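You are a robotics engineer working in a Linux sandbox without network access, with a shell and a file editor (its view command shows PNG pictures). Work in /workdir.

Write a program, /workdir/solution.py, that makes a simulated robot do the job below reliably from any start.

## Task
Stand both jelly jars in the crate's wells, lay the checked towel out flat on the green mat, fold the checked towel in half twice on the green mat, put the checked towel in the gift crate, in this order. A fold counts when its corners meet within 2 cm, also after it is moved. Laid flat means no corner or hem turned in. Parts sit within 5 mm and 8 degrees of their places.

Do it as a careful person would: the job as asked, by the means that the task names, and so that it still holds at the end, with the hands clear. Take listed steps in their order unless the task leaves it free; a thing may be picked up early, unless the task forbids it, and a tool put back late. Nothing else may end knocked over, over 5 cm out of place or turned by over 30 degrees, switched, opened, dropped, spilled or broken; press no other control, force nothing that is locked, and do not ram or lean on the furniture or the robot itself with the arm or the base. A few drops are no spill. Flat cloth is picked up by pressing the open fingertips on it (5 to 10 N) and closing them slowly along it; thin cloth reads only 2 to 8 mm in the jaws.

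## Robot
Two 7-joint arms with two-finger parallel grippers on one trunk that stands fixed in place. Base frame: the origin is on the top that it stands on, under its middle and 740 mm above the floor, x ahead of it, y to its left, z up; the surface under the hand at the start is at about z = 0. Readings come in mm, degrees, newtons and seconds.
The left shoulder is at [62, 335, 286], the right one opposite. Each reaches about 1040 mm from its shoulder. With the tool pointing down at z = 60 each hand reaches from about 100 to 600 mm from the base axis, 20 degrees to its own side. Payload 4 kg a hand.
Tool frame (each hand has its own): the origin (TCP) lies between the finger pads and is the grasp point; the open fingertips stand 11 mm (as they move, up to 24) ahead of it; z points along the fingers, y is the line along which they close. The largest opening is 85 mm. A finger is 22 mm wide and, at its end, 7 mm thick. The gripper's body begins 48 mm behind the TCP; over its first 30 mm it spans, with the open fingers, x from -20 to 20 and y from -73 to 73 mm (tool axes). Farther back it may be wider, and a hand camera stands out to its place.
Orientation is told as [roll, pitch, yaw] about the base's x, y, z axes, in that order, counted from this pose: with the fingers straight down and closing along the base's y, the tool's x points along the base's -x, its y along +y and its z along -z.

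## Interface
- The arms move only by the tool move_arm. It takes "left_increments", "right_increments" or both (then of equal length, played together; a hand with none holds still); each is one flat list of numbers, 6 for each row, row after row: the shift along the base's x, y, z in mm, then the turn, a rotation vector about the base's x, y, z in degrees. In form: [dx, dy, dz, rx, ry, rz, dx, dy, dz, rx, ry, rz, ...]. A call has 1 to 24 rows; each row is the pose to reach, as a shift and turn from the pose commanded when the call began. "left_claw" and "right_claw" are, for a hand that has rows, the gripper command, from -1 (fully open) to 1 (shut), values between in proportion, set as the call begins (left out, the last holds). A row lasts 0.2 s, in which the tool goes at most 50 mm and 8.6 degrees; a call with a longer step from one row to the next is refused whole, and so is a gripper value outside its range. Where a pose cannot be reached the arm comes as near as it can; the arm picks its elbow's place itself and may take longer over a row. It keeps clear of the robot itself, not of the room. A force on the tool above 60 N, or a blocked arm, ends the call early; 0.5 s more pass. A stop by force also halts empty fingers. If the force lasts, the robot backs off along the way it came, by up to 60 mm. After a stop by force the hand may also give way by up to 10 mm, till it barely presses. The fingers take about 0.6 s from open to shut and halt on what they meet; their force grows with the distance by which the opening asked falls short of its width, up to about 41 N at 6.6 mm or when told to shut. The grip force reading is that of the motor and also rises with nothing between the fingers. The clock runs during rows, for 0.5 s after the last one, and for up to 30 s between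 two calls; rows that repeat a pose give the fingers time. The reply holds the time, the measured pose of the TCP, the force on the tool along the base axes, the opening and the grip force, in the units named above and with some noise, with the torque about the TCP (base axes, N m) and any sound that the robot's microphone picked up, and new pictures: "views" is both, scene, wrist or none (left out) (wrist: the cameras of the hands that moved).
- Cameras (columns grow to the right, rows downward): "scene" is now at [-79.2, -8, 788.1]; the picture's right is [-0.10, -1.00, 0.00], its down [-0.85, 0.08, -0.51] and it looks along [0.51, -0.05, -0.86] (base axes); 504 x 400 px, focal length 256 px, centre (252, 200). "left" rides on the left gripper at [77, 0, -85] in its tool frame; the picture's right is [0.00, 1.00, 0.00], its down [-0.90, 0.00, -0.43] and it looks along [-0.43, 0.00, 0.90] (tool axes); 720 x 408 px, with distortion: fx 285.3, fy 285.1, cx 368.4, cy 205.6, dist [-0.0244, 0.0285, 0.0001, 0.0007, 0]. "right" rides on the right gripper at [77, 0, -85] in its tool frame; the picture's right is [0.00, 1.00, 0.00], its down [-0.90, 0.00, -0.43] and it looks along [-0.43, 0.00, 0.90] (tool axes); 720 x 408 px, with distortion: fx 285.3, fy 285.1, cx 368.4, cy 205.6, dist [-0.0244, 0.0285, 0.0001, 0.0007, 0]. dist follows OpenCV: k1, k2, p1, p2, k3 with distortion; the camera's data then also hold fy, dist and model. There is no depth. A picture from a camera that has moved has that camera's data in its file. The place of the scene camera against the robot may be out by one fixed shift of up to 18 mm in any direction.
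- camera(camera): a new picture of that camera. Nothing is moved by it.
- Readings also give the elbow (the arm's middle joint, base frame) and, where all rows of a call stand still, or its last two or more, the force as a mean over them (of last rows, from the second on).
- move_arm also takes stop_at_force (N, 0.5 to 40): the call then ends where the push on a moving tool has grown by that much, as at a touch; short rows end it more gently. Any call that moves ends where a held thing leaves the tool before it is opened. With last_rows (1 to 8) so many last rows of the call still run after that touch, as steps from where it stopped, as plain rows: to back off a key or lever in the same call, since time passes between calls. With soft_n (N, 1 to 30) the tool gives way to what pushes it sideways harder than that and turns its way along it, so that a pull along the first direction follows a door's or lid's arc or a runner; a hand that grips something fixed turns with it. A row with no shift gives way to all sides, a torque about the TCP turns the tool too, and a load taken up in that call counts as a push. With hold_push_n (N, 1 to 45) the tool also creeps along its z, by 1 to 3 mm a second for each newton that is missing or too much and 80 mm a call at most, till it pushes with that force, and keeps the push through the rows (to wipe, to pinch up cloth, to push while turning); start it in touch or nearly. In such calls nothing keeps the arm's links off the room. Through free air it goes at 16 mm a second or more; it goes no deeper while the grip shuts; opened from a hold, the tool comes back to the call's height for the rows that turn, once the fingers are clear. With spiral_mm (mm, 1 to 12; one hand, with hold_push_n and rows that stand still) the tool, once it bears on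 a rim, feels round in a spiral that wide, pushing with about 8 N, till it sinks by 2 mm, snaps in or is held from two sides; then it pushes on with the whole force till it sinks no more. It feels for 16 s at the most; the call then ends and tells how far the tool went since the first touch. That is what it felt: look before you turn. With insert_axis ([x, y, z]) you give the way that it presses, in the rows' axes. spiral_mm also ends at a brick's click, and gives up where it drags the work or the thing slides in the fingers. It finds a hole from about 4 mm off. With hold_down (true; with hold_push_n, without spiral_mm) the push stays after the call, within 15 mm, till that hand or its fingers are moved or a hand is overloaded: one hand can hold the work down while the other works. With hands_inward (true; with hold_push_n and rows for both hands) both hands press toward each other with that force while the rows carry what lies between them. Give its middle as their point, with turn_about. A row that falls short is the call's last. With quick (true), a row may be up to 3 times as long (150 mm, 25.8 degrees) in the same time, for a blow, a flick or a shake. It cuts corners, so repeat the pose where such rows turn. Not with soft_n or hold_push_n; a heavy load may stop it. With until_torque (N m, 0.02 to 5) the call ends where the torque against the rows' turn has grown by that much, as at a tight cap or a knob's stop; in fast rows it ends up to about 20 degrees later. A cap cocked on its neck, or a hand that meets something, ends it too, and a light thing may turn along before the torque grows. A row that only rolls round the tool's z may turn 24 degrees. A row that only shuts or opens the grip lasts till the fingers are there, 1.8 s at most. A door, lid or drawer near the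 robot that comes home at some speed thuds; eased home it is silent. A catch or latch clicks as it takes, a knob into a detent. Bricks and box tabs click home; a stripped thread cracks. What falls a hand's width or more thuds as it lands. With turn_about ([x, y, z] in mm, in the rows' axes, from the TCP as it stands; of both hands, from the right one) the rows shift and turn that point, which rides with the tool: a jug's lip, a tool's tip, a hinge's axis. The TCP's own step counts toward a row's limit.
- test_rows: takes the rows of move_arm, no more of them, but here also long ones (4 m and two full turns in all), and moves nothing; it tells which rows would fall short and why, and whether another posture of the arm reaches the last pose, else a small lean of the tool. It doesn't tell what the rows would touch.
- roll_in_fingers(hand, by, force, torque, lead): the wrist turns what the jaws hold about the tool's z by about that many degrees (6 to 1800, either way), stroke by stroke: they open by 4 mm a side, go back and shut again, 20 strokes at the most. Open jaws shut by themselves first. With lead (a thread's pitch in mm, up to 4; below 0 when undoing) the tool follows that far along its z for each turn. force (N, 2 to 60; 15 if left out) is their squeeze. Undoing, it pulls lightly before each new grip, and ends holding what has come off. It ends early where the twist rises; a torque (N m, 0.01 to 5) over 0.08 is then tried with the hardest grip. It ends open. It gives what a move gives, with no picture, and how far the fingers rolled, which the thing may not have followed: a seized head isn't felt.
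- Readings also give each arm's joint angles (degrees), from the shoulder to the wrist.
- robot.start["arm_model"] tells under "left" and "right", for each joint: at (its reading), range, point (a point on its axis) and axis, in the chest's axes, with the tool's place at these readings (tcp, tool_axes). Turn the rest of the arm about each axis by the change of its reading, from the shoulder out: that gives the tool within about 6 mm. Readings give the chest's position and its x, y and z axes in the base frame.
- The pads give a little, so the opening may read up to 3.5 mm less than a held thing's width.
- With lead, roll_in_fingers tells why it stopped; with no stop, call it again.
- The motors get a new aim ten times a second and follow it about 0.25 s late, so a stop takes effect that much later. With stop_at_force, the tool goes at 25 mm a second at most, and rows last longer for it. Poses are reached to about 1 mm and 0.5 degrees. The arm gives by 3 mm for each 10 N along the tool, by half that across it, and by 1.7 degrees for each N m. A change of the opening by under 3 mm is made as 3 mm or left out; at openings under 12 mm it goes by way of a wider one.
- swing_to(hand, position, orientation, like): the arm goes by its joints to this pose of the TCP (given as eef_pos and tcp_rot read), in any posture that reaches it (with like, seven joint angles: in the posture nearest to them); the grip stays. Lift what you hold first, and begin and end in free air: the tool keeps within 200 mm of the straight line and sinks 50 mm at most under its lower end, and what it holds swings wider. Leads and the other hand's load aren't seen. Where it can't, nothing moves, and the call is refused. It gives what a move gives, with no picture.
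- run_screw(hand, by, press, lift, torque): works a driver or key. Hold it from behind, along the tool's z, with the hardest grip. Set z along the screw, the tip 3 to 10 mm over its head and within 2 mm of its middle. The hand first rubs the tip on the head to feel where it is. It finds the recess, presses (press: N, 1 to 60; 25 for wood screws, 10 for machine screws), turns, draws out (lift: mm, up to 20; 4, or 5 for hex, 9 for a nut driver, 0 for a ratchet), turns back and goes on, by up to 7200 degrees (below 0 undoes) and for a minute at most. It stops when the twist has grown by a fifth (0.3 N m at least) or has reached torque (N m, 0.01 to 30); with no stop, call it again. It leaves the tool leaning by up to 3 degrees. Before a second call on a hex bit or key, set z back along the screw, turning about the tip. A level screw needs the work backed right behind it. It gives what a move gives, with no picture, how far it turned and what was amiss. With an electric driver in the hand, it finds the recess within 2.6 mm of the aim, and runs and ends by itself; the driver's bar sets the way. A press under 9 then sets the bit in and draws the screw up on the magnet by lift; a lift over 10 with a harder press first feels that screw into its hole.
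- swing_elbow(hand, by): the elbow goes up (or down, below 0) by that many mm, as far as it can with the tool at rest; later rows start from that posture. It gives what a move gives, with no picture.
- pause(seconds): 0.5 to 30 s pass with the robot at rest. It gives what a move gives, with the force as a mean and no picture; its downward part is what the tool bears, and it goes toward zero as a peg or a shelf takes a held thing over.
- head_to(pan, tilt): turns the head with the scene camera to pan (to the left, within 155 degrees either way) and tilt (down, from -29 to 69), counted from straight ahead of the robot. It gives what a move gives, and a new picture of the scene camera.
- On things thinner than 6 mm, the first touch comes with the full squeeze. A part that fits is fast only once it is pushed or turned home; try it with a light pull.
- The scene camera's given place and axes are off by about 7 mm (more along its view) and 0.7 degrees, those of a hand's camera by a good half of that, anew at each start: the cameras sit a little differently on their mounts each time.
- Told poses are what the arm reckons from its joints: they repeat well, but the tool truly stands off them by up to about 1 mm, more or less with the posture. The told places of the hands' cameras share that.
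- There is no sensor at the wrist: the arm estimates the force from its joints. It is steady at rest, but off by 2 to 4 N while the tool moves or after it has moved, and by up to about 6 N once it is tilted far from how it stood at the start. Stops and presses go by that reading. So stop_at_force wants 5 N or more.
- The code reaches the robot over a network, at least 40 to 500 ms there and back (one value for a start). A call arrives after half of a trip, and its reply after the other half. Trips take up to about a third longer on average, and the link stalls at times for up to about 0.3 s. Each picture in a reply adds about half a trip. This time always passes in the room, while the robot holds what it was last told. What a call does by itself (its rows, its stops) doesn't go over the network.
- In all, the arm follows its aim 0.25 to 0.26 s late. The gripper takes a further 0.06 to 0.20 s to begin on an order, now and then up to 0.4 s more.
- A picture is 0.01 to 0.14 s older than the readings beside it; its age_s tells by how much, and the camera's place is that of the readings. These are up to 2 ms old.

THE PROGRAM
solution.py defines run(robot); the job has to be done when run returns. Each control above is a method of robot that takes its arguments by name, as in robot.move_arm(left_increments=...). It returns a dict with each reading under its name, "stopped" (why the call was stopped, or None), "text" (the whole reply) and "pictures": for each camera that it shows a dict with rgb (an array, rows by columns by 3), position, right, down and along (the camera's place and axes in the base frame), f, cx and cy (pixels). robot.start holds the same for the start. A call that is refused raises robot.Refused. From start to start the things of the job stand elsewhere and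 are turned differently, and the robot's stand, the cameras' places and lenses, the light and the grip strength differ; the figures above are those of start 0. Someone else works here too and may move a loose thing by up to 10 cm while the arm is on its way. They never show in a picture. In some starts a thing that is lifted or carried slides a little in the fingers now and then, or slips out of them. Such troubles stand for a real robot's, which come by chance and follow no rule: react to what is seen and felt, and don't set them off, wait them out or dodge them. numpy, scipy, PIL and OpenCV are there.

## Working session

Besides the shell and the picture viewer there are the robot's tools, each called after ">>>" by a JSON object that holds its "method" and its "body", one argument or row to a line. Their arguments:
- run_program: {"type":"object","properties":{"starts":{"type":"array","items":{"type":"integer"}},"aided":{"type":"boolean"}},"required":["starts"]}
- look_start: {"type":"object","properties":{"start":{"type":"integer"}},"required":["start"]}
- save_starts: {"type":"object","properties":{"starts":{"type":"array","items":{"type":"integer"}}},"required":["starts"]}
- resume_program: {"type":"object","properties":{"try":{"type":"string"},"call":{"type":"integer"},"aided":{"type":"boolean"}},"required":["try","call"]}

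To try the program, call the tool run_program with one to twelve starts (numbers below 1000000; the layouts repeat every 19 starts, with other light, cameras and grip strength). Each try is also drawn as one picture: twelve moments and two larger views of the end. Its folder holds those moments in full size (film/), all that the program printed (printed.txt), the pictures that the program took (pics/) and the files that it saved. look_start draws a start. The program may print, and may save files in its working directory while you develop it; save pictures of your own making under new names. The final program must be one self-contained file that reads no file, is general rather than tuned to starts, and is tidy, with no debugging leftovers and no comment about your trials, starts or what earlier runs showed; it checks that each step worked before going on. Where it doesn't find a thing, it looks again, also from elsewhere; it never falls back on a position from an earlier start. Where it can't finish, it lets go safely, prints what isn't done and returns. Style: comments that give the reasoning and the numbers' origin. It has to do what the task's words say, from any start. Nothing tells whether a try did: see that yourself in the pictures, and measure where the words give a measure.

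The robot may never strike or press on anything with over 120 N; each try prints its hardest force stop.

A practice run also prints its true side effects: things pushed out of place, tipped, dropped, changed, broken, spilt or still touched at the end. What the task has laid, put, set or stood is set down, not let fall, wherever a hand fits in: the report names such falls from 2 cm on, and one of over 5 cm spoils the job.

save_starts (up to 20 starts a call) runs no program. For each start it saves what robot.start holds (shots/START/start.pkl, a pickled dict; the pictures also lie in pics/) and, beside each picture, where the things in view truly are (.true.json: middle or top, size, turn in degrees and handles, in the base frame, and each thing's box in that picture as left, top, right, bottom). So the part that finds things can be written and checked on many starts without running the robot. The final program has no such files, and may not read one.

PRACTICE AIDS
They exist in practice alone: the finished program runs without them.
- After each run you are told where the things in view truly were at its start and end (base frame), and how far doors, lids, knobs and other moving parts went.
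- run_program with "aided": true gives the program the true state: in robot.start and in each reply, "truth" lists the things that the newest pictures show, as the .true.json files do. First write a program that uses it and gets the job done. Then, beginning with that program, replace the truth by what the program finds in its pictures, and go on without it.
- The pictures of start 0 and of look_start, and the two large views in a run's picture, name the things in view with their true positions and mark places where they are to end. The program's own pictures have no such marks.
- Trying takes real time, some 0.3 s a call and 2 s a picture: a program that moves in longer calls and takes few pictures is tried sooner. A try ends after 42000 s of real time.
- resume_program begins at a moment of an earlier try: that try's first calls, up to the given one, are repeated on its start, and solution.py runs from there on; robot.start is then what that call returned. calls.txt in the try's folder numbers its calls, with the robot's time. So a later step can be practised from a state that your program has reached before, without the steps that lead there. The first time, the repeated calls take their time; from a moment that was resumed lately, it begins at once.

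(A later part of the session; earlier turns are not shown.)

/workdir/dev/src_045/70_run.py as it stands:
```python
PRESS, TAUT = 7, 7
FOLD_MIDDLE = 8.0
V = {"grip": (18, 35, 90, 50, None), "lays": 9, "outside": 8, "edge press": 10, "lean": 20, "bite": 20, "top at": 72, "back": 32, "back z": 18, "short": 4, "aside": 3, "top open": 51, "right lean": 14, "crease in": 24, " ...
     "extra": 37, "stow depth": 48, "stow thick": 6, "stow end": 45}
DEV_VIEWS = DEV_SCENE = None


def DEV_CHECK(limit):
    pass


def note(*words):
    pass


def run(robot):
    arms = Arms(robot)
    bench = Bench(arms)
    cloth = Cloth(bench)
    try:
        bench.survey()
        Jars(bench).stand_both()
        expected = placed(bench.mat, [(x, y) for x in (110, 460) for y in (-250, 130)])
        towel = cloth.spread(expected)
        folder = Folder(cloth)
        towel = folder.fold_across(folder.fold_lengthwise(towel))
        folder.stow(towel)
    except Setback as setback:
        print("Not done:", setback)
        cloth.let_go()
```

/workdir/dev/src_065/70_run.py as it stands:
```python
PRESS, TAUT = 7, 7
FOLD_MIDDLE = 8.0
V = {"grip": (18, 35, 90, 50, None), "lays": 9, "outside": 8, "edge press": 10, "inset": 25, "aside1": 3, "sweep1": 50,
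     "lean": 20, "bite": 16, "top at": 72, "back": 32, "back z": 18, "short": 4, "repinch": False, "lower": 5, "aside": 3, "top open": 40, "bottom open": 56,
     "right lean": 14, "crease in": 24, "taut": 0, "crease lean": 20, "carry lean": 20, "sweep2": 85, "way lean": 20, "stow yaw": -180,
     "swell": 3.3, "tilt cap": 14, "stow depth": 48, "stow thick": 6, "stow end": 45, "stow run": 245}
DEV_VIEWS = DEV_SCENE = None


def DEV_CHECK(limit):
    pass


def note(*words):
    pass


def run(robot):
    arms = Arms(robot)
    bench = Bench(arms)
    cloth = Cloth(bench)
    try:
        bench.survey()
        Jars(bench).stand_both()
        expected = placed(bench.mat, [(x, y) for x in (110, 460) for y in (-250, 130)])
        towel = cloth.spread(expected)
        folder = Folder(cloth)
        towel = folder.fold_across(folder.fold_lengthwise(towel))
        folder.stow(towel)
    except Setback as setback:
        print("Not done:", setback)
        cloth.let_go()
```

```bash
cd /workdir; cat src/65_fold.py src/70_run.py
```

```text
# ---------------------------------------------------------------- folding and stowing

def carried(poses, middle, turn, z):
    """The hands' poses, moved to a new middle and turned as one rigid pair."""
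    start, pivot = middle_of(poses), np.r_[0, 0, turn]
    return {hand: hand_pose(middle + placed(pivot, pose[:2] - start), z, pose[3] + turn, placed(pivot, pose[4:]))
            for hand, pose in poses.items()}


def middle_of(poses):
    return np.mean([pose[:2] for pose in poses.values()], 0)


def joined(*stations):
    """Paths through stations, each of which gives a pose or a path for each hand."""
    return {hand: [pose for station in stations for pose in np.reshape(station[hand], (-1, 6))]
            for hand in stations[0]}


def level_pair(points, z, yaws):
    poses = {hand: level_pose(hand, point, z, yaws[hand]) for hand, point in points.items()}
    if any(pose is None for pose in poses.values()):
        raise Setback("the towel is out of reach")
    return poses


def laying_down(ends, way, drop):
    """Stations that lay cloth, hanging by `drop`, down along `way`. As it lands the hands go
    on almost level by 50 mm, which turns the ends of both layers back and leaves no tuck."""
    legs = ((drop + 50, drop + 8), (drop + 27, drop - 22), (drop - 15, drop - 47), (22, 20), (0, 0))
    return [{hand: shifted(pose, -back * way, pose[2] + up) for hand, pose in ends.items()} for back, up in legs]


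def jaw_pose(xy, z, yaw, lean, opening):
    """The pose of a hand, leaning along the line in which it closes, that has its lower
    fingertip at this place. The fingers swing on links, so they shorten as they open."""
    cos, sin = heading(np.linalg.norm(lean))
    shorter = 12 * (opening / OPEN) ** 2.6
    return hand_pose(xy - (shorter * sin + opening / 2 * cos) * unit(lean),
                     z - shorter * cos + opening / 2 * sin, yaw, lean)


def scoop_pose(xy, z, inward, opening):
    """The right hand, leaning out over the table's edge, with its lower fingertip at this place."""
    return jaw_pose(xy, z, bearing(inward) - 270, -V["lean"] * inward, opening)


class EdgeGrip:
    """The fingers astride an edge of the folded towel. A pinch from above takes the top
    layer alone; a finger that comes along the mat from outside pushes up all layers."""

    def __init__(self, held, inward, opening, thickness):
        self.held, self.inward, self.opening, self.thickness = held, inward, opening, thickness

    def pose(self, closed, z=0):
        """The pose with the fingers closed by this share. The inner finger stays where it is,
        on the cloth, and the hand tilts to keep the outer one lower by the cloth's thickness."""
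        width = self.opening * (1 - closed)
        tilt = min(np.degrees(self.thickness / (width + 7)), 8)
        return hand_pose(self.held[:2] - width / 2 * self.inward, z, self.held[3], self.held[4:] - tilt * self.inward)


class Folder:
    """Folds the flat towel to a strip, then to a square, and lays that in the crate."""

    def __init__(self, cloth, towel):
        self.cloth, self.bench, self.arms = cloth, cloth.bench, cloth.arms
        self.towel = towel
        self.strip = np.array([STRIP[0] - 15, self.bench.edge - V["overhang"] + TOWEL_LONG / 2])
        # The near right corner ends on top of the square.
        self.first_stripes = towel.first_stripes(0)

    def check_reach(self, poses, *stations):
        if not self.arms.can_follow(joined(self.arms.over(poses), *stations)):
            raise Setback("the arms cannot follow the fold")

    def follow(self, stations, step):
        self.arms.move(joined(*stations), step=step, views=DEV_VIEWS)
        if not self.cloth.holds(stations[0]):
            raise Setback("the towel slipped from the fingers")

    def release(self, way):
        """Open, with room on the side to which the held cloth falls back, and rise."""
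        arms = self.arms
        arms.move({hand: [shifted(arms.pose(hand), 8 * way)] for hand in HANDS}, dict.fromkeys(HANDS, 36), rest=1)
        arms.move({hand: [shifted(arms.pose(hand), z=TRAVEL)] for hand in HANDS}, step=25, views=DEV_VIEWS)

    def look(self, middle, size, z):
        corners = middle + (np.array(size) / 2 + 28) * [(-1, -1), (-1, 1), (1, -1), (1, 1)]
        self.towel = self.bench.look_at_towel(placed(self.bench.mat, corners), z)
        note("towel", self.towel)
        sides, corner = self.cloth.misfit(self.towel, size)
        if sides > V["sides"] or corner > V["corner"]:
            raise Setback("the fold is not even")

    def look_at_strip(self):
        self.look(self.strip, (TOWEL_SHORT / 2, TOWEL_LONG - V["overhang"] + 8), 6.0)

    def look_at_square(self):
        self.look(self.strip + (0, TOWEL_LONG / 4), (TOWEL_SHORT / 2, TOWEL_LONG / 2), 10.0)
        note("tops", self.towel.top_corner(2, self.first_stripes))

    def fold_lengthwise(self):
        """Lifted by the middles of its short hems, the towel hangs with its halves
        face to face, and it is laid down so with the crease towards the robot."""
        arms, mat, towel = self.arms, self.bench.mat, self.towel
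        self.feel_edge()
        near_right, far_right, far_left, near_left = towel.quad()
        points = {"left": towel.halfway(far_left, near_left, 25), "right": towel.halfway(near_right, far_right, 25)}
        points = {hand: point + V["aside1"] * heading(mat[2]) for hand, point in points.items()}
        across = bearing(points["left"] - points["right"])
        poses = level_pair(points, 0, {"left": across, "right": across - 360})
        half = dist(*points.values()) / 2
        drop, back = TOWEL_SHORT / 2 - 25, -heading(mat[2])
        ends, drawn = (level_pair({hand: placed(mat, middle + (19 - TOWEL_SHORT / 4, SIDE[hand] * half)) for hand in HANDS},
                                  14, {"left": mat[2] + 90, "right": mat[2] - 270}) for middle in (STRIP, self.strip))
        start, *down = laying_down(ends, back, drop)
        up = [{hand: shifted(pose, z=start[hand][2]) for hand, pose in poses.items()}, start]
        self.check_reach(poses, *up, *down, drawn)
        arms.move(arms.over({hand: shifted(pose, z=60) for hand, pose in poses.items()}), dict.fromkeys(HANDS, 51))
        arms.move({hand: [touching(pose, 6)] for hand, pose in poses.items()}, step=35)
        arms.press(HANDS, PRESS + 1)
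        arms.move(dict.fromkeys(HANDS, []), dict.fromkeys(HANDS, 0), rest=4, hold_push_n=PRESS + 1)
        self.follow([{hand: shifted(arms.pose(hand), z=28) for hand in HANDS}], 15)
        self.follow(up, 30)
        self.follow(down, 24)
        arms.move(dict.fromkeys(HANDS, []), rest=3)
        self.follow([drawn], 10)
        self.release(back)
        self.look_at_strip()

    def straddle(self, grips, give=0):
        """Close the fingers round an edge and lift it a little, outward by `give`."""
        arms = self.arms
        arms.move(arms.over({hand: grip.pose(0, 70) for hand, grip in grips.items()}),
                  {hand: grip.opening for hand, grip in grips.items()})
        arms.move({hand: [touching(grip.pose(0), 6)] for hand, grip in grips.items()}, step=35)
        arms.press(grips, EDGE_PRESS)
        for closed in (0.22, 0.45, 0.7, 1):
            if closed == 1 and V["loose"]:
                arms.move({hand: [grip.pose(0.74, arms.pose(hand)[2] + V["loose"])] for hand, grip in grips.items()}, {hand: grip.opening * 0.26 for hand, grip in grips.items()}, step=6, views=DEV_VIEWS)
                arms.move({hand: [shifted(grip.pose(0.8), z=arms.pose(hand)[2])] for hand, grip in grips.items()}, dict.fromkeys(grips, 0), rest=3, views=DEV_VIEWS)
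                break
            arms.move({hand: [grip.pose(closed, arms.pose(hand)[2])] for hand, grip in grips.items()},
                      {hand: grip.opening * (1 - closed) for hand, grip in grips.items()},
                      rest=1 + 2 * (closed == 1), hold_push_n=EDGE_PRESS, views=DEV_VIEWS if closed == 1 else None)
        self.follow([{hand: shifted(arms.pose(hand), -give * grip.inward, 27) for hand, grip in grips.items()}], 15)

    def feel_edge(self):
        """Touch the table's side with the fingertip that is later to rise close by it."""
        arms, bench = self.arms, self.bench
        inward = heading(bench.mat[2] + 90)
        rim = placed(bench.mat, (self.strip[0], bench.edge))
        above, outside, touch, inside = (scoop_pose(rim - out * inward, z, inward, SCOOP_OPENING)
                                         for out, z in ((25, 20), (10, -7), (0, -7), (-12, -7)))
        arms.move(arms.over({"right": above}), {"right": SCOOP_OPENING})
        arms.move({"right": [outside]}, step=15)
        if arms.move({"right": [inside]}, step=2, stop_at_force=6):
            raise Setback("the table's edge is not where it was seen")
        arms.move({"right": []}, rest=1)
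        note("felt edge", bench.edge, (arms.pose("right") - touch)[:2] @ inward)
        bench.edge += (arms.pose("right") - touch)[:2] @ inward
        arms.move({"right": [outside, above]})
        self.strip[1] = bench.edge - V["overhang"] + TOWEL_LONG / 2

    def fold_across(self):
        """The right hand takes the overhanging end by its faces and turns that half over like a page."""
        arms, mat, strip = self.arms, self.bench.mat, self.towel
        near_right, far_right, far_left, near_left = strip.quad()
        end = (far_left + near_left) / 2
        along = unit(end - (near_right + far_right) / 2)
        back = left_of(along)
        rim = crossing((end, along), (placed(mat, (0, self.bench.edge)), heading(mat[2])))
        # The drooping end does not show its length, but the checks on the table do.
        _, depths = strip.stripes(rim - 56 * back, np.array([along, back]))
        overhang = (self.first_stripes[0] - depths[0] - 8) % PERIOD + 8
        note("overhang", overhang, TOWEL_LONG - dist(rim, end), "rim", rim, "end", end)
        scoop = [scoop_pose(rim - out * along, z, along, SCOOP_OPENING) for out, z in SCOOP]
        start, height = rim - SCOOP[-1][0] * along, SCOOP[-1][1]
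        bite = overhang - SCOOP[-1][0]
        end = end - (bite + V["end by"]) * along - V["end out"] * back
        middle, half, yaw = (start + end) / 2, (end - start) / 2, scoop[0][3]
        page = [hand_pose(middle + part * half, 15 + up * np.linalg.norm(half), yaw, lean * along)
                for part, up, lean in PAGE_TURN]
        self.check_reach({"right": scoop[0]}, {"right": scoop + page})
        arms.move(arms.over({"left": self.bench.aside(), "right": scoop[0]}), {"right": SCOOP_OPENING})
        arms.move({"right": scoop[1:3]}, step=12, rest=1, views=DEV_VIEWS)
        arms.move({"right": scoop[3:]}, step=6, rest=1, views=DEV_VIEWS)
        # The fingers act sooner than the arm, so only small steps keep the lower one in its place.
        for opening in np.linspace(SCOOP_OPENING, 0, 6)[1:]:
            arms.move({"right": [scoop_pose(start, height, along, opening)]}, {"right": opening},
                      rest=1 + 2 * (opening == 0), views=DEV_VIEWS if opening == 0 else None)
        self.follow([{"right": page[:4]}], 25)
        self.follow([{"right": page[4:]}], 20)
        last = page[-1]
        arms.move({"right": [jaw_pose(last[:2], last[2], yaw, last[4:], 24)]}, {"right": 24}, rest=2)
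        away = jaw_pose(last[:2] + (bite + 12) * along, last[2], yaw, last[4:], 24)
        arms.move({"right": [away]}, step=10, views=DEV_VIEWS)
        arms.move({"right": [shifted(away, z=TRAVEL)]})
        self.look_at_square()

    def stow(self):
        """The square is lifted by its last crease, in which all layers lie nested, and laid along the bay."""
        bench, arms, square = self.bench, self.arms, self.towel
        bench.look_at_crate()
        bench.park()
        near, far, _, _ = square.quad()
        inward = left_of(unit(far - near))
        pose = level_pair({"right": square.inside_edge((near + far) / 2 + V["off"] * unit(far - near), inward, CREASE_BITE)}, 0,
                          {"right": bearing(inward) - 90})["right"]
        grip = EdgeGrip(pose, inward, CREASE_BITE + 6, V["thick"])
        up = [shifted(pose, on * inward, z) for on, z in PEEL]
        down = [hand_pose(placed(bench.crate, (x, -V["off"])), z, bench.crate[2] - 90) for x, z in INTO_BAY]
        arms.move(arms.over({"left": bench.aside()}))
        self.check_reach({"right": grip.pose(0)}, {"right": up + down})
        self.straddle({"right": grip})
        self.follow([{"right": up}], 20)
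        self.follow([{"right": down[:2]}], 22)
        arms.move({"right": []}, rest=3)
        self.follow([{"right": down[2:5]}], 16)
        self.follow([{"right": down[5:]}], 16)
        arms.move({"right": [shifted(arms.pose("right"), -12 * heading(bench.crate[2]))]}, {"right": 40}, rest=2, views=DEV_VIEWS)
        arms.move({"right": [shifted(arms.pose("right"), z=TRAVEL)]}, step=25, views=DEV_VIEWS)
        bench.look({"right": camera_pose(bench.crate[:2] - (20, 30), 300, -90, 20)})
        bench.park()


STRIP = np.array([110.0, -37])
CREASE_BITE, EDGE_PRESS = 70.0, 10
SCOOP_OPENING = 66.0
SCOOP = ((40, 10), (34, -24), (2.5, -35), (2.5, 4))
PAGE_TURN = ((-0.93, 0.24, -42), (-0.58, 0.63, -24), (0, 0.78, 0), (0.45, 0.68, 16), (0.72, 0.5, 26),
             (0.92, 0.24, 34), (0.98, 0.09, 38), (1, 0, 38))
PEEL = ((60, 120), (150, 177), (160, 295))
INTO_BAY = ((60, 275), (88, 202), (84, 172), (45, 152), (10, 125), (-75, 42), (-97, 22))
PRESS, TAUT = 7, 7
FOLD_MIDDLE = 8.0
V = {"grip": (18, 35, 90, 50, None), "lays": 14, "aside1": 3, "end by": -2, "end out": 0, "lean": 52, "overhang": 26, "thick": 4.0, "off": 0, "loose": 0, "sides": 30, "corner": 30, "rounds": 1}
DEV_VIEWS = DEV_SCENE = None


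def note(*words):
    pass


def run(robot):
    arms = Arms(robot)
    bench = Bench(arms)
    cloth = Cloth(bench)
    try:
        bench.survey()
        Jars(bench).stand_both()
        expected = placed(bench.mat, [(x, y) for x in (110, 460) for y in (-250, 130)])
        for _ in range(V["rounds"]):
            folder = Folder(cloth, cloth.spread(expected))
            try:
                folder.fold_lengthwise()
                folder.fold_across()
                return folder.stow()
            except Setback as setback:
                print("Beginning the towel again:", setback)
                expected = cloth.let_go() or folder.towel.line
        raise Setback("the towel is not folded in the crate")
    except Setback as setback:
        print("Not done:", setback)
        cloth.let_go()
```

```bash
cd /workdir; cat dev/w8.py dev/w0.py dev/b3.py dev/var.py dev/build.sh; ls dev
```

```text
def scoop(arms, rim, along, lift=4):
    way = [scoop_pose(rim - out * along, z, along, SCOOP_OPENING) for out, z in ((46, 10), (40, -26), (2.5, -36), (2.5, lift))]
    arms.move(arms.over({"right": way[0]}), {"right": SCOOP_OPENING})
    arms.move({"right": way[1:3]}, step=12, rest=1)
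    arms.move({"right": way[3:]}, step=6, rest=1, views="wrist")
    for opening in np.linspace(SCOOP_OPENING, 0, 6)[1:]:
        arms.move({"right": [scoop_pose(rim - 2.5 * along, lift, along, opening)]}, {"right": opening},
                  rest=1 + 2 * (opening == 0), views=DEV_VIEWS if opening == 0 else None)
def nip(arms, bench, folder, bite=29):
    square = folder.towel
    near, far, _, _ = square.quad()
    inward = left_of(unit(far - near)); apex = square.inside_edge((near + far) / 2, inward, 0)
    note("apex", apex)
    pose = level_pair({"right": apex + bite * inward}, 0, {"right": bearing(inward) - 270})["right"]
    grip = EdgeGrip(pose, inward, bite + 6, 4)
    arms.move(arms.over({"left": bench.aside(), "right": grip.pose(0, 70)}), {"right": grip.opening})
    arms.move({"right": [touching(grip.pose(0), 8)]}, step=35)
    arms.press(["right"], 6)
    for closed in (0.5, 1):
        arms.move({"right": [grip.pose(closed, arms.pose("right")[2])]}, {"right": grip.opening * (1 - closed)},
                  rest=1 + 2 * (closed == 1), hold_push_n=6)
    return pose, apex, inward
def stow2(arms, bench, folder, k):
    bite, over = 29, 33
    pose, apex, inward = nip(arms, bench, folder, bite)
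    if k == 0:
        along = heading(bench.mat[2] + 90)
        rim = crossing((apex, along), (placed(bench.mat, (0, bench.edge)), heading(bench.mat[2])))
        start = shifted(arms.pose("right"), z=12)
        end = hand_pose(rim + (bite - over) * along, 12, bearing(along) - 270)
        folder.follow([{"right": [start, end]}], 16)
        arms.move({"right": [shifted(end, -14 * along)]}, {"right": 36}, rest=2, views="wrist")
        scoop(arms, rim, along)
        yaw = arms.pose("right")[3]
        up = [hand_pose(rim + on * along, z, yaw, lean * along) for on, z, lean in ((4, 40, -42), (50, 125, -20), (130, 195, 0), (160, 280, 0))]
    else:
        folder.follow([{"right": [shifted(arms.pose("right"), z=27)]}], 15)
        up = [shifted(pose, on * inward, z) for on, z in PEEL]
    ahead = heading(bench.crate[2])
    down = [hand_pose(placed(bench.crate, (x, 0)), z, bench.crate[2] - 90, lean * ahead) for x, z, lean in
            ((-150, 280, 20), (-205, 255, 25), (-205, 214, 25), (-130, 200, 28), (-75, 165, 30), (-40, 115, 30), (-10, 70, 30), (34, 50, 30), (45, 22, 15))]
    folder.follow([{"right": up}], 20)
    folder.follow([{"right": down[:3]}], 22)
    folder.follow([{"right": down[3:7]}], 16)
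    folder.follow([{"right": down[7:]}], 12)
    arms.move({"right": [shifted(arms.pose("right"), 8 * ahead)]}, {"right": 30}, rest=2)
    arms.move({"right": [shifted(arms.pose("right"), z=TRAVEL)]}, step=25, views="wrist")
def _run(robot):
    k = variant(4)
    arms, bench, cloth, folder = begin(robot, (95, 0), 10.0)
    bench.edge = -299.3
    stow2(arms, bench, folder, k)
def resumed(mat, crate, left, right, edge=-298.5):
    def survey(self):
        self.boxes.update({MAT: np.array(mat), CRATE: np.array(crate)})
        self.mounts.update(left=np.array(left), right=np.array(right)); self.edge = edge
    Bench.survey = survey
    Jars.stand_both = lambda self: None
def begin(robot, where=(25, 8), z=3.0):
    arms = Arms(robot); bench = Bench(arms); cloth = Cloth(bench); bench.survey()
    towel = bench.towel_in(bench.view("right"), placed(bench.mat, where), z); note("towel", towel)
    bench.park()
    return arms, bench, cloth, Folder(cloth, towel)
def setup(k):
    global DEV_VIEWS, DEV_SCENE
    DEV_VIEWS, DEV_SCENE = "wrist", "both"
    resumed([284.7,-270,0],[303,135.9,0],[-0.8,0.9,-3.3,0.2,-0.4,0],[-0.9,-0.2,5,-0.3,-0.1,-0.2])
def DEV_CHECK(limit):
    c = np.array(_S["truth"]["checked towel"]["own_corners"], float)
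    if dist(c[:, None], c).max() > limit: raise Setback("corners apart")
def setup(k):
    global DEV_VIEWS, DEV_SCENE
    DEV_VIEWS, DEV_SCENE = "wrist", None
    _S["sum"].append(f"k{k}")
_stow = Folder.stow
def stow(self):
    _stow(self); c = np.array(_S["truth"]["checked towel"]["own_corners"], float); _S["sum"].append(f"END {dist(c[:, None], c).max():.0f}")
Folder.stow = stow
def variant(n):
    import os
    for k in range(n):
        try:
            os.mkdir(f"/workdir/dev/lock/{k}"); _S["sum"].append(f"variant {k} at {time.strftime('%T')}"); _log("variant", k); return k
        except FileExistsError: pass
#!/bin/bash
# build.sh [setup file]: with a setup file, a development build
cd /workdir
if [ -n "$1" ]; then cat src/*.py dev/draw.py dev/hook.py $1 > solution.py; else cat src/*.py > solution.py; fi
python3 -m py_compile solution.py && wc -l solution.py
b1.py
b2.py
b3.py
brief.sh
build.sh
cl.py
draw.py
ds.py
e1.py
e2.py
e3.py
e4.py
folds.py
hook.py
kin.py
last.sh
lays.py
lg.py
lock
m4.py
mock.py
mock2.py
mont.py
old_towel.py
ov.py
ov2.py
res.sh
s5.py
s6.py
s7.py
s8.py
s9.py
s_tmp.py
seq.py
short.sh
show.sh
src_031
src_037
src_045
src_065
src_old
tcal.py
tcal2.py
tcorner.py
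tedge.py
tflat.py
tflat2.py
tlid.py
tm.py
tq.py
trank.py
tseat.py
tseg.py
tstripe.py
ttow.py
var.py
vl.py
w0.py
w1.py
w2.py
w3.py
w4.py
w5.py
w6lib.py
w7.py
w8.py
x10.py
x11.py
x12.py
x13.py
x8.py
x9.py
xlib.py
y1.py
y1b.py
y2.py
y3.py
ylib.py
z1.py
z2.py
zoom.py
```

```bash
cd /workdir; cat src/40_bench.py src/50_jars.py
```

```text
# ---------------------------------------------------------------- looking around

class Bench:
    """What is known of the table: the poses of mat and crate and the cameras' errors."""

    def __init__(self, arms):
        self.arms = arms
        self.mounts = {hand: np.zeros(6) for hand in HANDS}
        self.boxes, self.edge = {}, None

    @property
    def mat(self):
        return self.boxes[MAT]

    @property
    def crate(self):
        return self.boxes[CRATE]

    def view(self, camera):
        return View(self.arms.reading["pictures"][camera], camera, self.mounts.get(camera, np.zeros(6)))

    def look(self, poses):
        arms, openings = self.arms, dict.fromkeys(poses, OPEN)
        if not arms.try_move(arms.over(poses), openings, rest=1, views="wrist"):
            self.park()
            arms.move(arms.over(poses), openings, rest=1, views="wrist")
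        return {hand: self.view(hand) for hand in poses}

    def parked(self, hand):
        """A pose high over the hand's own side, out of the other one's way and sight."""
        y = self.mat[1] + 130 if MAT in self.boxes else 0
        return hand_pose((420, y + 290 * SIDE[hand]), 260, 90 * SIDE[hand])

    def aside(self):
        """A pose of the left hand that leaves the crate to the right one."""
        return hand_pose(self.crate[:2] + (130, 340), 300, 90)

    def park(self):
        for hand in HANDS:
            self.arms.swing(hand, self.parked(hand))

    def search(self, hand):
        """Views of a hand's half of the table from ever new places."""
        other, = set(HANDS) - {hand}
        for x, y in ((330, 280), (540, 280), (540, 40), (330, 40), (330, 480), (520, 480)):
            eye = camera_pose((x, y * SIDE[hand]), 430, 90 * SIDE[hand], 10)
            yield self.look({hand: eye, other: self.parked(other)})[hand]

    def find(self, kind, views, hand):
        """Take a box's pose from the first view in which its outline fits, looking on if need be."""
        for view in itertools.chain(views, self.search(hand)):
            if kind in self.boxes and self.refit(kind, self.boxes[kind], view):
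                return
            if self.refit(kind, find_box(view, kind), view):
                return
        raise Setback("the mat or the crate is nowhere to be seen")

    def refit(self, kind, guess, view):
        # Outline points are 8 mm apart, so this asks for 10 cm of edge in each direction.
        fresh = {kind: guess}
        if guess is None or fit_boxes([view], fresh)[kind] < 12:
            return False
        self.boxes.update(fresh)
        return True

    def survey(self):
        """Find mat and crate, then see each from the opposite side to correct the cameras."""
        self.park()
        views = self.look({hand: camera_pose((390, 270 * SIDE[hand]), 470, 0, 22) for hand in HANDS})
        self.find(MAT, [views["right"], views["left"]], "right")
        self.find(CRATE, [views["left"], views["right"]], "left")
        again = self.look({"left": camera_pose(self.crate[:2] + (150, 10), 380, 180, 8),
                           "right": camera_pose(self.mat[:2] + (170, -60), 380, -180, 8)})
        fitting = fit_boxes([*views.values(), *again.values()], self.boxes, self.mounts)
        self.find_edge([again["right"], views["right"]])
        note("survey", list(fitting.values()), self.mat, self.crate, self.mounts, self.edge)

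    def find_edge(self, views):
        """Where, across the mat, the table ends on the right: its grey gives way to the brown floor."""
        guess = -MAT.size[1] / 2 - 48
        points = placed(self.mat, [(x, guess) for x in range(0, 190, 8)])
        outward = np.tile(heading(self.mat[2] - 90), (len(points), 1))
        for view in itertools.chain(views, self.search("right")):
            shift, good = find_steps(view, (-1, 0, 1), points, outward, 0, 36, 0.1)
            if good.sum() > 10 and np.subtract(*np.percentile(shift[good], (75, 25))) < 3:
                self.edge = guess - np.median(shift[good])
                return
        raise Setback("the table's edge is nowhere to be seen")

    def look_at_crate(self):
        """A view of the crate, which is found anew in it, as it may have been moved."""
        eye = camera_pose(placed(self.crate, (150, 60)), 420, 180, 12)
        view = self.look({"left": eye, "right": self.parked("right")})["left"]
        self.find(CRATE, [view], "left")
        return view

    def clear_of_crate(self, pose):
        """Whether fingertips, gripper body and camera stay off the crate and its jars."""
        tcp, axes = tool_frame(pose)
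        hull = [(0, y, FINGER) for y in (-30, 30)] + [(0, y, -48) for y in (-73, 73)]
        hull += [(CAMERA[0] + 15, y, CAMERA[2] + 15) for y in (-45, 0, 45)]
        points = tcp + np.array(hull) @ axes.T
        local = local_to(self.crate, points[:, :2])
        on_crate = (np.abs(local) < CRATE.size / 2 + 18).all(1) & (points[:, 2] < CRATE.height + 12)
        on_jar = (dist(local[:, None], WELLS).min(1) < JAR_RADIUS + 25) & (points[:, 2] < JAR_HEIGHT + 20)
        return not (on_crate | on_jar).any()

    def framing(self, hand, points):
        """The lowest camera pose that shows the points between the picture's top and the fingers."""
        options = []
        for turn, pitch in itertools.product((0, 90, 180), (26, 20, 12, 4, -4)):
            yaw = turn * SIDE[hand]
            local = local_to(np.array([0, 0, yaw]), points)
            low, high = local.min(0), local.max(0)
            top, bottom = np.tan(np.radians(np.array([-34, 6.5]) + CAMERA_TILT - pitch))
            height = max((high - low)[0] / (bottom - top), (high - low)[1] / 2.1, 340)
            place = placed(np.array([0, 0, yaw]), (low[0] - top * height, (low + high)[1] / 2))
            pose = camera_pose(place, height, yaw, pitch)
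            cost = height + 0.4 * abs(yaw - self.arms.pose(hand)[3]) + 1.5 * (26 - pitch)
            cramped = wrist_offset(hand, pose)[0] < 80 or not in_reach(hand, pose)
            options.append((cost + 1000 * cramped, len(options), pose))
        for _, _, pose in sorted(options):
            if self.arms.can_follow(self.arms.over({hand: pose, "left": self.parked("left")})):
                return pose
        raise Setback("no camera can be brought over the towel")

    def towel_in(self, view, centre, z):
        return Towel(view, centre, z, [(self.crate, CRATE.size + 24)])

    def look_at_towel(self, expected, z=3.0):
        """The towel, whole, where the points `expected` say or wherever else it lies."""
        elsewhere = self.search("right")
        for _ in range(8):
            if expected is None:
                view, centre = next(elsewhere, None), self.mat[:2] + (150, 0)
                if view is None:
                    break
            else:
                view = self.look({"right": self.framing("right", expected),
                                  "left": self.parked("left")})["right"]
                centre = np.mean(expected, 0)
            towel = self.towel_in(view, centre, z)
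            if towel.area < 0.05 * TOWEL_LONG * TOWEL_SHORT:
                expected = None
            elif towel.cut.any() or expected is None:
                beyond = towel.line - left_of(towel.tangent) * np.where(towel.cut, 70, 25)[:, None]
                expected = beyond
            else:
                self.park()
                return towel
        raise Setback("the towel is nowhere to be seen whole")


# ---------------------------------------------------------------- the jars

class Jars:
    """Stands the jars in the wells with the left hand."""

    def __init__(self, bench):
        self.bench, self.arms = bench, bench.arms

    def lids_in(self, view, z=JAR_HEIGHT):
        return find_lids(view, *WORK_AREA, z)

    def take_stock(self):
        """The numbers of the wells that have no jar in them, and the loose jars' places."""
        bench = self.bench
        first = bench.look_at_crate()
        wells = placed(bench.crate, WELLS)
        seated = self.lids_in(first, JAR_HEIGHT + CRATE_FLOOR)
        # A jar has 3 mm of play in its well; one that stands on the rim seems far further off.
        empty = [i for i, well in enumerate(wells) if all(dist(well, lid) > 7 for lid in seated)]
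        filled = np.delete(wells, empty, 0)
        loose = []
        for view in itertools.chain([first], bench.search("left") if empty else []):
            loose += [lid for lid in self.lids_in(view)
                      if all(dist(lid, known) > 30 for known in [*filled, *loose])]
            if len(loose) >= len(empty):
                break
        return empty, loose

    def stand_both(self):
        for _ in range(7):
            empty, loose = self.take_stock()
            if not empty:
                return
            if not loose:
                break
            wells = placed(self.bench.crate, WELLS)
            jar = min(loose, key=lambda place: dist(place, wells[empty[0]]))
            others = [p for p in loose if p is not jar] + list(np.delete(wells, empty, 0))
            try:
                self.pick(jar, others)
                self.seat(empty[0], others)
            except Setback as setback:
                print("Trying a jar again:", setback)
            self.let_go()
        raise Setback("a jar is not in its well")

    def grasp_pose(self, jar, others):
        """The hand faces the shoulder unless that brings a finger close to another jar."""
        facing = 180 + bearing(jar - (62, 335))
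        options = []
        for yaw in (facing + np.array([0, -30, 30, -60, 60, -90, 90])).clip(40, 250):
            pose = level_pose("left", jar, JAR_GRASP, yaw)
            fingers = jar + np.outer([-55, 55], left_of(heading(yaw)))
            room = min([dist(fingers, other).min() for other in others] + [JAR_RADIUS + 35])
            if pose is not None:
                # It is the pads, not the leaning fingers' tips, that go round the jar's axis.
                pose[:2] += jar - tool_frame(pose)[0][:2]
                options.append((np.hypot(*pose[4:]) / 4 - room, len(options), pose))
        if not options:
            raise Setback("a jar is out of reach")
        return min(options)[2]

    def pick(self, jar, others):
        """Come down over the jar by stages and look at each, as it may have been moved."""
        arms = self.arms
        # The open tips stand 12 mm short of the shut ones, so at `close` they are 16 mm over the lid.
        high, near, close = 260, 160, JAR_HEIGHT + 4
        height, dazzled = near, False
        for _ in range(9):
            pose = shifted(self.grasp_pose(jar, others), z=height)
            arms.move({"left": [pose]} if height == close else arms.over({"left": pose}),
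                      {"left": OPEN}, rest=1, views="wrist")
            lids = [lid for lid in self.lids_in(self.bench.view("left")) if dist(lid, jar) < 125
                    and all(dist(lid, other) > 25 for other in others)]
            if not lids:
                if height == high:
                    break
                # From close by, glare can hide the lid; the next look tells if it is still there.
                height, dazzled = (near, True) if height == close else (high, dazzled)
                continue
            lid = min(lids, key=lambda place: dist(place, jar))
            moved, jar = dist(lid, jar), lid
            if moved < 8 and (height == close or dazzled):
                return self.grasp(self.grasp_pose(jar, others))
            height = close if moved < 25 else near
        raise Setback("the jar is not where it was seen")

    def grasp(self, pose):
        self.arms.move({"left": [shifted(pose, z=JAR_HEIGHT + 2)]})
        if not self.arms.move({"left": [pose]}, stop_at_force=12):
            raise Setback("the fingers met something on the way down")
        self.arms.move({"left": []}, {"left": 0}, rest=3)
        self.check_grip()

    def holds(self):
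        return abs(self.arms.width("left") - 2 * JAR_RADIUS) < 7

    def check_grip(self):
        if not self.holds():
            raise Setback("the jar is not between the fingers")

    def seat(self, number, others):
        arms, bench = self.arms, self.bench
        start, width = arms.pose("left"), arms.width("left")
        well = placed(bench.crate, WELLS[number])
        way = np.linspace(start[:2], well, 40)
        crowded = any(dist(way, other).min() < 75 for other in others)
        clearance = (JAR_HEIGHT + CRATE_FLOOR if crowded else CRATE.height) + JAR_SLIDE

        def above(place, z):
            # The lean is kept, in the hand's own frame, so that the jar stays upright.
            turn = 180 + bench.crate[2] - start[3]
            pivot = np.array([0, 0, turn])
            grip = placed(pivot, start[:2] - tool_frame(start)[0][:2])
            return hand_pose(place + grip, start[2] + z, start[3] + turn, placed(pivot, start[4:]))

        arms.move({"left": [shifted(start, z=start[2] + clearance)]}, step=30)
        self.check_grip()
        arms.move({"left": [above(well, clearance)]}, step=25)
        # The jaws centre the jar across the well, but along the fingers it may sit askew.
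        for nudge in (0, -3.5, 3.5):
            self.check_grip()
            aim = well + nudge * heading(bench.crate[2])
            arms.move({"left": [above(aim, CRATE.height + JAR_SLIDE)]}, rest=1)
            arms.move({"left": [above(aim, CRATE_FLOOR - 8)]}, step=8, stop_at_force=8)
            # The jar is narrower at the top, so the jaws tell when it has slid down in them.
            slid = arms.width("left") < width - 1.5
            if arms.pose("left")[2] - start[2] < CRATE.height - (3 if slid else 17):
                return
            arms.move({"left": [above(aim, CRATE.height + JAR_SLIDE)]})
        arms.move({"left": [above(well, clearance), shifted(start, z=start[2] + clearance)]}, step=25)
        raise Setback("the jar does not go into its well")

    def let_go(self):
        """Stand a jar that is still held on whatever is below it, open, and rise."""
        arms = self.arms
        if self.holds() and arms.pose("left")[2] > JAR_GRASP + CRATE_FLOOR + 3:
            arms.try_move({"left": [shifted(arms.pose("left"), z=JAR_GRASP - 4)]}, step=8, stop_at_force=8)
        arms.try_move({"left": []}, {"left": 78}, rest=2)
        arms.try_move({"left": [shifted(arms.pose("left"), z=TRAVEL)]})
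```

```bash
cd /workdir; cat src/60_cloth.py
```

```text
# ---------------------------------------------------------------- handling the towel

class Grip:
    """A pinch: the fingers come down `opening` apart round `centre`, in line with
    `inward`. The outer finger does the travelling, so that the rest of the towel
    stays as it lies, and the pinch ends where the inner finger came down."""

    def __init__(self, centre, inward, opening, slide=None):
        self.centre, self.inward, self.opening = centre, unit(inward), opening
        self.slide = opening / 2 if slide is None else slide
        self.point = centre + self.inward * self.slide

    def yaws(self, hand, turn=0):
        """The yaws that close along this grip and leave the wrist room to turn."""
        yaws = wrapped(bearing(self.inward) + np.array([-90, 90]), 130 * SIDE[hand])
        return [yaw for yaw in yaws
                if all(-12 <= angle * SIDE[hand] <= 285 for angle in (yaw, yaw + turn))]


def corner_grip(corner, along, across, kind):
    a, c, angle, opening, slide = kind
    along, across = unit(along), unit(across)
    x, y = heading(angle)
    return Grip(corner + a * along + c * across, x * along + y * across, opening, slide)


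def tip_grip(tip, other):
    if tip.quality < 0.3:
        return Grip(tip.point + 34 * tip.inward, tip.inward, 48, 0)
    along, across = sorted(tip.hems, key=lambda hem: -hem @ (other.point - tip.point))
    return corner_grip(tip.point + max(tip.gap - 5, 0) * tip.inward, along, across, V["grip"])


def touching(pose, by=0.0):
    """The pose with the fingers' lower edge `by` mm over the mat."""
    return shifted(pose, z=MAT.height + by + 11 * np.sin(np.radians(np.hypot(*pose[4:]))))


def near_hem(mat):
    """Where the near hem is to lie along the mat: far enough out for the right hand
    to work beside its own arm's foot, near enough for the far hem to be on the mat."""
    return max(-125.0, 118 - mat[0])


class Lay:
    """The plan for lifting the towel by two tips and laying it out.

    It is laid further out than its place on the mat, where both hands can get
    at any part of it, and from where it can be slid home."""

    def __init__(self, bench, towel, tips):
        self.mat = bench.mat
        left, right = tips["left"], tips["right"]
        self.grips = {"left": tip_grip(left, right), "right": tip_grip(right, left)}
        chord = self.grips["right"].point - self.grips["left"].point
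        self.span = np.linalg.norm(chord)
        self.turn = wrapped(self.mat[2] - 90 - bearing(chord))
        self.inset = np.mean([abs((self.grips[h].point - tips[h].point) @ left_of(unit(chord)))
                              for h in HANDS])
        length = dist(left.point, right.point)
        corners = [p.quality > 0.3 and p.hem_towards(q) is not None for p, q in ((left, right), (right, left))]
        self.drop = TOWEL_SHORT if length > TOWEL_SHORT + 35 else TOWEL_LONG
        side = TOWEL_LONG + TOWEL_SHORT - self.drop
        whole = all(corners) and length > TOWEL_SHORT - 35
        self.widest = min(self.span + side - length + 20 if whole else TOWEL_LONG, TOWEL_LONG)
        self.leftmost = 200 if corners[0] else 165
        # Laid with the body trailing on the side where it lay, the held hem ends
        # the same way up as it was pinched, and unfolds when the fingers open.
        middle = (left.point + right.point) / 2
        ahead = (towel.plan.xy[towel.mask].mean(0) - middle) @ left_of(chord) > 0
        hemmed = any(corners) or towel.hem_between(left.point, right.point) > 0.4 * length
        self.way = -1 if ahead and hemmed else 1
        self.finishing = whole and self.drop == TOWEL_SHORT and self.way > 0

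    def options(self):
        """Pairs of pinch poses, the least awkward first."""
        options = []
        for yaws in itertools.product(*(self.grips[hand].yaws(hand, self.turn) for hand in HANDS)):
            poses = {hand: level_pose(hand, self.grips[hand].centre, 0, yaw)
                     for hand, yaw in zip(HANDS, yaws)}
            self.yaws = {hand: yaw + self.turn for hand, yaw in zip(HANDS, yaws)}
            ends = self.ends(self.span + 20)
            every = [*poses.values(), *ends.values()]
            if any(pose is None for pose in every):
                continue
            if min(map(gap_between, (poses, self.pinched(poses), self.held(0, 0, self.span)))) > 10:
                cost = sum(np.hypot(*pose[4:]) + 0.1 * abs(abs(pose[3]) - 120) for pose in every)
                options.append((cost + 0.5 * abs(self.turn), poses))
        return options

    def pinched(self, poses):
        return {hand: shifted(pose, self.grips[hand].point - pose[:2]) for hand, pose in poses.items()}

    def held(self, x, z, span, middle=None):
        """The hands' poses with the towel held across the mat, x from its middle."""
        if middle is None:
            middle = FOLD_MIDDLE if self.drop == TOWEL_SHORT else max(self.leftmost - span / 2, FOLD_MIDDLE)
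        return {hand: hand_pose(placed(self.mat, (x, middle + SIDE[hand] * span / 2)), z, self.yaws[hand])
                for hand in HANDS}

    def near(self):
        """Where along the mat the near edge is to come to lie."""
        return (300 if self.drop == TOWEL_SHORT else 255) - self.mat[0]

    def stations(self):
        """Where along the mat the hands set out and where they end. They go further
        than the towel is long, so that its lower end is dragged straight."""
        if self.way < 0:
            return min(self.near() + self.drop + 100, 690 - self.mat[0]), self.near() + self.inset
        return 175 - self.mat[0], self.near() + self.drop - self.inset

    def hanging(self):
        return self.drop - self.inset + 35

    def lifting(self, poses):
        """Up, then over to the start, turning as one rigid pair."""
        goal = self.held(self.stations()[0], self.hanging(), self.span, FOLD_MIDDLE)
        start, end = (np.mean([pair[hand][:2] for hand in HANDS], 0) for pair in (poses, goal))
        paths = {}
        for hand, pose in poses.items():
            paths[hand] = [shifted(pose, z=60)]
            for part in (0.25, 0.5, 0.75, 1):
                pivot = np.r_[start + part * (end - start), part * self.turn]
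                paths[hand].append(hand_pose(
                    placed(pivot, pose[:2] - start), 60 + np.sin(part * np.pi / 2) * (goal[hand][2] - 60),
                    pose[3] + part * self.turn, pose[4:] * (1 - part)))
        return paths

    def ends(self, span):
        return {hand: level_pose(hand, pose[:2], 0, pose[3])
                for hand, pose in self.held(self.stations()[1], 0, span).items()}

    def laying(self, span):
        """A shallow first leg sweeps the bottom hem back as it lands, then 45 degrees
        down lay the cloth without slack."""
        start, end = self.stations()
        paths = {}
        for hand, last in self.ends(span).items():
            if last is None:
                last = leaned_into_reach(hand, self.held(end, 0, span)[hand])
            legs = ((start, self.hanging()), (start + 0.3 * (end - start), self.hanging() - 75),
                    (end - self.way * 25, 32))
            paths[hand] = [self.held(x, z, span)[hand] for x, z in legs]
            paths[hand][-1][4:] = last[4:]
            paths[hand] += [shifted(touching(last, 20), self.way * 6 * heading(self.mat[2])),
                            touching(last, 5)]
        return paths


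class Cloth:
    """Spreads, folds and stows the towel."""

    def __init__(self, bench):
        self.bench, self.arms = bench, bench.arms
        self.tried = []

    def holds(self, hands):
        return all(self.arms.width(hand) > 1 for hand in hands)

    def pinch(self, grips, poses):
        """Press the open fingertips on the cloth, close them, and lift a little."""
        arms = self.arms
        arms.move(arms.over({hand: shifted(pose, z=70) for hand, pose in poses.items()}),
                  {hand: grip.opening for hand, grip in grips.items()})
        missing = list(grips)
        for deeper in (0, 7):
            arms.move({hand: [shifted(touching(poses[hand], 5), deeper * grips[hand].inward)]
                       for hand in missing}, {hand: grips[hand].opening for hand in missing}, step=35)
            arms.press(missing, PRESS)
            arms.move({hand: [shifted(arms.pose(hand), grips[hand].slide * grips[hand].inward)]
                       for hand in missing}, step=10, hold_push_n=PRESS)
            arms.move(dict.fromkeys(missing, []), dict.fromkeys(missing, 0), rest=3, hold_push_n=PRESS)
            for _ in missing:
                # The call ends early if the cloth slips from one of the hands.
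                if arms.try_move({hand: [shifted(arms.pose(hand), z=28)] for hand in missing}, step=15):
                    break
            missing = [hand for hand in grips if not self.holds([hand])]
            if not missing:
                return
        raise Setback("the fingers shut on nothing")

    def smooth_out(self, grips, turn):
        """Undo a pinch the way it was made: press down and open along the cloth."""
        arms = self.arms
        arms.move(dict.fromkeys(grips, []), rest=3, hold_push_n=PRESS - 2)
        arms.move({hand: [shifted(arms.pose(hand), placed(np.array([0, 0, turn]), -grip.slide * grip.inward))]
                   for hand, grip in grips.items()},
                  {hand: grip.opening + 6 for hand, grip in grips.items()}, step=10, rest=2,
                  hold_push_n=PRESS - 2)
        arms.move({hand: [shifted(arms.pose(hand), z=60)] for hand in grips}, step=30, views=DEV_VIEWS)

    def choose_lay(self, towel, anew):
        """The most promising lay that the arms can follow, and the poses for its pinches. A
        lay leaves the held side across the mat, so to begin `anew` is to take a side along it."""
        options = []
        pairs = [(score, a, b) for score, a, b in ranked_pairs(towel) if not any(
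            dist(np.sort([a.point, b.point], 0), failed).max() < 25 for failed in self.tried)]
        if anew:
            pairs = [(score, a, b) for score, a, b in pairs
                     if abs(unit(b.point - a.point) @ heading(self.bench.mat[2])) > 0.8] or pairs
        for score, a, b in pairs[:16]:
            for pair in ((a, b), (b, a)):
                lay = Lay(self.bench, towel, dict(zip(HANDS, pair)))
                options += [(0.6 * cost - score - 300 * lay.finishing, lay, poses, pair) for cost, poses in lay.options()
                            if all(map(self.bench.clear_of_crate, poses.values()))]
        for cost, lay, poses, (a, b) in sorted(options, key=lambda option: option[0])[:30]:
            lay.yaws = {hand: pose[3] + lay.turn for hand, pose in poses.items()}
            ok = self.arms.can_follow(joined(self.arms.over(poses), lay.lifting(lay.pinched(poses)), lay.laying(lay.span + 20)))
            note("option", round(-cost), a.point.round(), round(a.quality, 1), b.point.round(), round(b.quality, 1), "turn", round(lay.turn), "way", str(lay.way) + "F" * int(lay.finishing),
                 "drop", lay.drop, "yaws", [round(p[3]) for p in poses.values()], ok)
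            if ok:
                self.tried.append(np.sort([a.point, b.point], 0))
                return lay, poses
        return None, None

    def lay_out(self, towel, anew):
        """Lift the towel by the best two tips, pull it taut and lay it out. Returns
        points round the place where it should now lie."""
        arms = self.arms
        lay, poses = self.choose_lay(towel, anew)
        if lay is None:
            return self.drag_to_mat(towel)
        self.pinch(lay.grips, poses)
        now = {hand: arms.pose(hand) for hand in HANDS}
        lay.span = dist(now["left"][:2], now["right"][:2])
        arms.move(lay.lifting(now))
        apart = unit(arms.pose("left")[:2] - arms.pose("right")[:2]) * max(lay.widest - lay.span, 4) / 2
        arms.move({hand: [shifted(arms.pose(hand), SIDE[hand] * apart)] for hand in HANDS},
                  step=5, stop_at_force=TAUT, views=DEV_SCENE)
        if not self.holds(HANDS):
            raise Setback("the towel slipped from the fingers")
        span = max(dist(arms.pose("left")[:2], arms.pose("right")[:2]) - 5, lay.span)
        note("span", lay.span, span, lay.widest)
        if span > TOWEL_SHORT + 20:
            lay.drop = min(lay.drop, TOWEL_SHORT)
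        arms.move(lay.laying(span), step=35)
        self.smooth_out(lay.grips, lay.turn)
        self.tried.clear()
        sides = (-250, 260) if span > 300 else (-100 - span / 2, 260)
        return placed(lay.mat, [(lay.near() + x, y) for x in (-35, lay.drop + 20) for y in sides])

    def drag_to_mat(self, towel):
        """Where two hands cannot get at the towel, one draws it out over the mat."""
        arms, bench = self.arms, self.bench
        middle = towel.line.mean(0)
        for tip in sorted(towel.tips(), key=lambda tip: -dist(tip.point, middle) - 300 * tip.quality):
            grip = Grip(tip.point + 34 * tip.inward, tip.inward, 48, 0)
            if any(dist(tip.point, failed).max() < 25 for failed in self.tried):
                continue
            for hand in HANDS[::-1]:
                for yaw in grip.yaws(hand):
                    pose = level_pose(hand, grip.centre, 0, yaw)
                    if pose is None or not bench.clear_of_crate(pose):
                        continue
                    if arms.can_follow(joined(arms.over({hand: pose}), self.trailing(hand, pose))):
                        self.tried.append(np.array([tip.point] * 2))
                        self.pinch({hand: grip}, {hand: pose})
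                        return self.trail(hand)
        self.tried.clear()
        raise Setback("no part of the towel is in reach")

    def trailing(self, hand, pose):
        """The way of one hand that lays the towel down in a line along the middle of the mat."""
        y = self.bench.mat[1] + 60
        return {hand: [shifted(pose, z=max(pose[2], 300)), hand_pose((260, y), 420, pose[3]),
                       hand_pose((640, y), 30, pose[3])]}

    def trail(self, hand):
        arms = self.arms
        other, = set(HANDS) - {hand}
        arms.move(arms.over({other: self.bench.parked(other)}))
        arms.move(self.trailing(hand, arms.pose(hand)), step=35)
        arms.move({hand: []}, {hand: 45}, rest=2)
        return [(x, self.bench.mat[1] + y) for x in (200, 680) for y in (-120, 240)]

    def can_slide(self, towel):
        """Whether the towel is all but flat, with a good long hem facing the robot and room to go."""
        right, _, _, left = local_to(self.bench.mat, towel.quad())
        good = [tip for tip in towel.tips() if tip.quality > 0.7]
        return (towel.area > 0.86 * TOWEL_LONG * TOWEL_SHORT and abs(dist(left, right) - TOWEL_LONG) < 20
                and abs(bearing(left - right) - 90) < 15 and abs(left[1] + right[1]) / 2 < 70
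                and near_hem(self.bench.mat) + 60 < min(left[0], right[0]) and max(left[0], right[0]) < 130
                and all(any(dist(tip.point, corner) < 15 for tip in good) for corner in towel.quad()[[0, 3]]))

    def slide_home(self, towel):
        """A pinch leaves the hem that it held tucked under. Fingertips pressed on the opposite hem
        slide the towel to its place, which rolls the tuck out, and they leave no mark themselves."""
        arms, mat = self.arms, self.bench.mat
        right, _, _, left = towel.quad()
        start = np.r_[(left + right) / 2, bearing(left - right) - 90]
        goal = np.r_[placed(mat, (near_hem(mat), FOLD_MIDDLE)), mat[2]]
        spots = {hand: (30, SIDE[hand] * (dist(left, right) / 2 - 38)) for hand in HANDS}
        ends = level_pair({hand: placed(goal, spots[hand]) for hand in HANDS}, 0,
                          {hand: 40 * SIDE[hand] for hand in HANDS})
        poses = {hand: hand_pose(placed(start, spots[hand]), 0, end[3], end[4:]) for hand, end in ends.items()}
        arms.move(arms.over({hand: shifted(pose, z=70) for hand, pose in poses.items()}), dict.fromkeys(HANDS, 20))
        arms.move({hand: [touching(pose, 5)] for hand, pose in poses.items()}, step=35)
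        # What a hand reads before it touches is missing from its press. It gives 0.3 mm a newton.
        deeper = {hand: 0.5 + 0.3 * np.clip(arms.force(hand), 0, 5) for hand in HANDS}
        arms.press(HANDS, PRESS + 1)
        arms.move({hand: [shifted(end, z=arms.pose(hand)[2] - deeper[hand])] for hand, end in ends.items()},
                  step=10, views=DEV_VIEWS)
        arms.move({hand: [shifted(arms.pose(hand), z=60)] for hand in HANDS}, step=30)
        return placed(goal, [(x, y) for x in (-30, TOWEL_SHORT + 25) for y in (-250, 250)])

    def misfit(self, towel, size):
        """How far the outline is from a rectangle of this size that lies along the
        mat's sides: the worst error of a side, and the most that a corner lacks."""
        corners = towel.quad()
        sides = dist(corners, np.roll(corners, -1, 0))
        lacking = [dist(towel.line, corner).min() for corner in corners]
        note("quad", corners.round().tolist(), "sides", sides, "lacking", np.array(lacking),
             "area", round(towel.area / size[0] / size[1], 3))
        return np.abs(sides - np.tile(size, 2)).max(), max(lacking)

    def lies_flat(self, towel):
        sides, corner = self.misfit(towel, (TOWEL_SHORT, TOWEL_LONG))
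        on_mat = (np.abs(local_to(self.bench.mat, towel.quad())) < MAT.size / 2 + 2).all()
        if sides > 12 or corner > 12.5 or not on_mat or towel.hemmed() < 0.95:
            return False
        # A ripple takes the checks along with the corner; a turned-in corner falls short of them.
        gaps = [dist(towel.line, towel.top_corner(k, towel.first_stripes(k))).min() for k in range(4)]
        note("gaps", np.array(gaps))
        return max(gaps) < 11.5

    def spread(self, expected):
        """Lay the towel out until it is flat on the mat. A fold that runs straight down
        from the hands can survive any number of lays, so without progress another side is taken."""
        best, idle = 0, 0
        for _ in range(V["lays"]):
            towel = self.bench.look_at_towel(expected)
            note("towel", towel)
            if self.lies_flat(towel):
                return towel
            best, idle = (towel.area, 0) if towel.area > 1.03 * best else (best, idle + 1)
            try:
                if self.can_slide(towel):
                    expected = self.slide_home(towel)
                else:
                    anew = idle >= 3
                    if anew: note("anew")
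                    best = 0 if anew else best
                    expected = self.lay_out(towel, anew)
            except Setback as setback:
                print("Trying the towel again:", setback)
                expected, best = self.let_go() or towel.line, 0
        raise Setback("the towel does not lie flat")

    def let_go(self):
        """Lay down whatever cloth is held, away from the table's edges, open, and rise."""
        arms, expected = self.arms, None
        poses = {hand: arms.pose(hand) for hand in HANDS if 1 < arms.width(hand) < 15}
        try:
            if len(poses) == 1 and min(pose[2] for pose in poses.values()) > 60:
                expected = self.trail(*poses)
            elif poses and min(pose[2] for pose in poses.values()) > 60:
                arms.move(joined(carried(poses, np.array([520, self.bench.mat[1] + FOLD_MIDDLE]), 0, 30)), step=35)
        except (Setback, arms.robot.Refused) as setback:
            print("Letting go here:", setback)
        if poses:
            arms.try_move(dict.fromkeys(poses, []), dict.fromkeys(poses, 45), rest=2)
        arms.try_move({hand: [shifted(arms.pose(hand), z=max(arms.pose(hand)[2], TRAVEL))] for hand in HANDS})
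        self.bench.park()
        return expected
```

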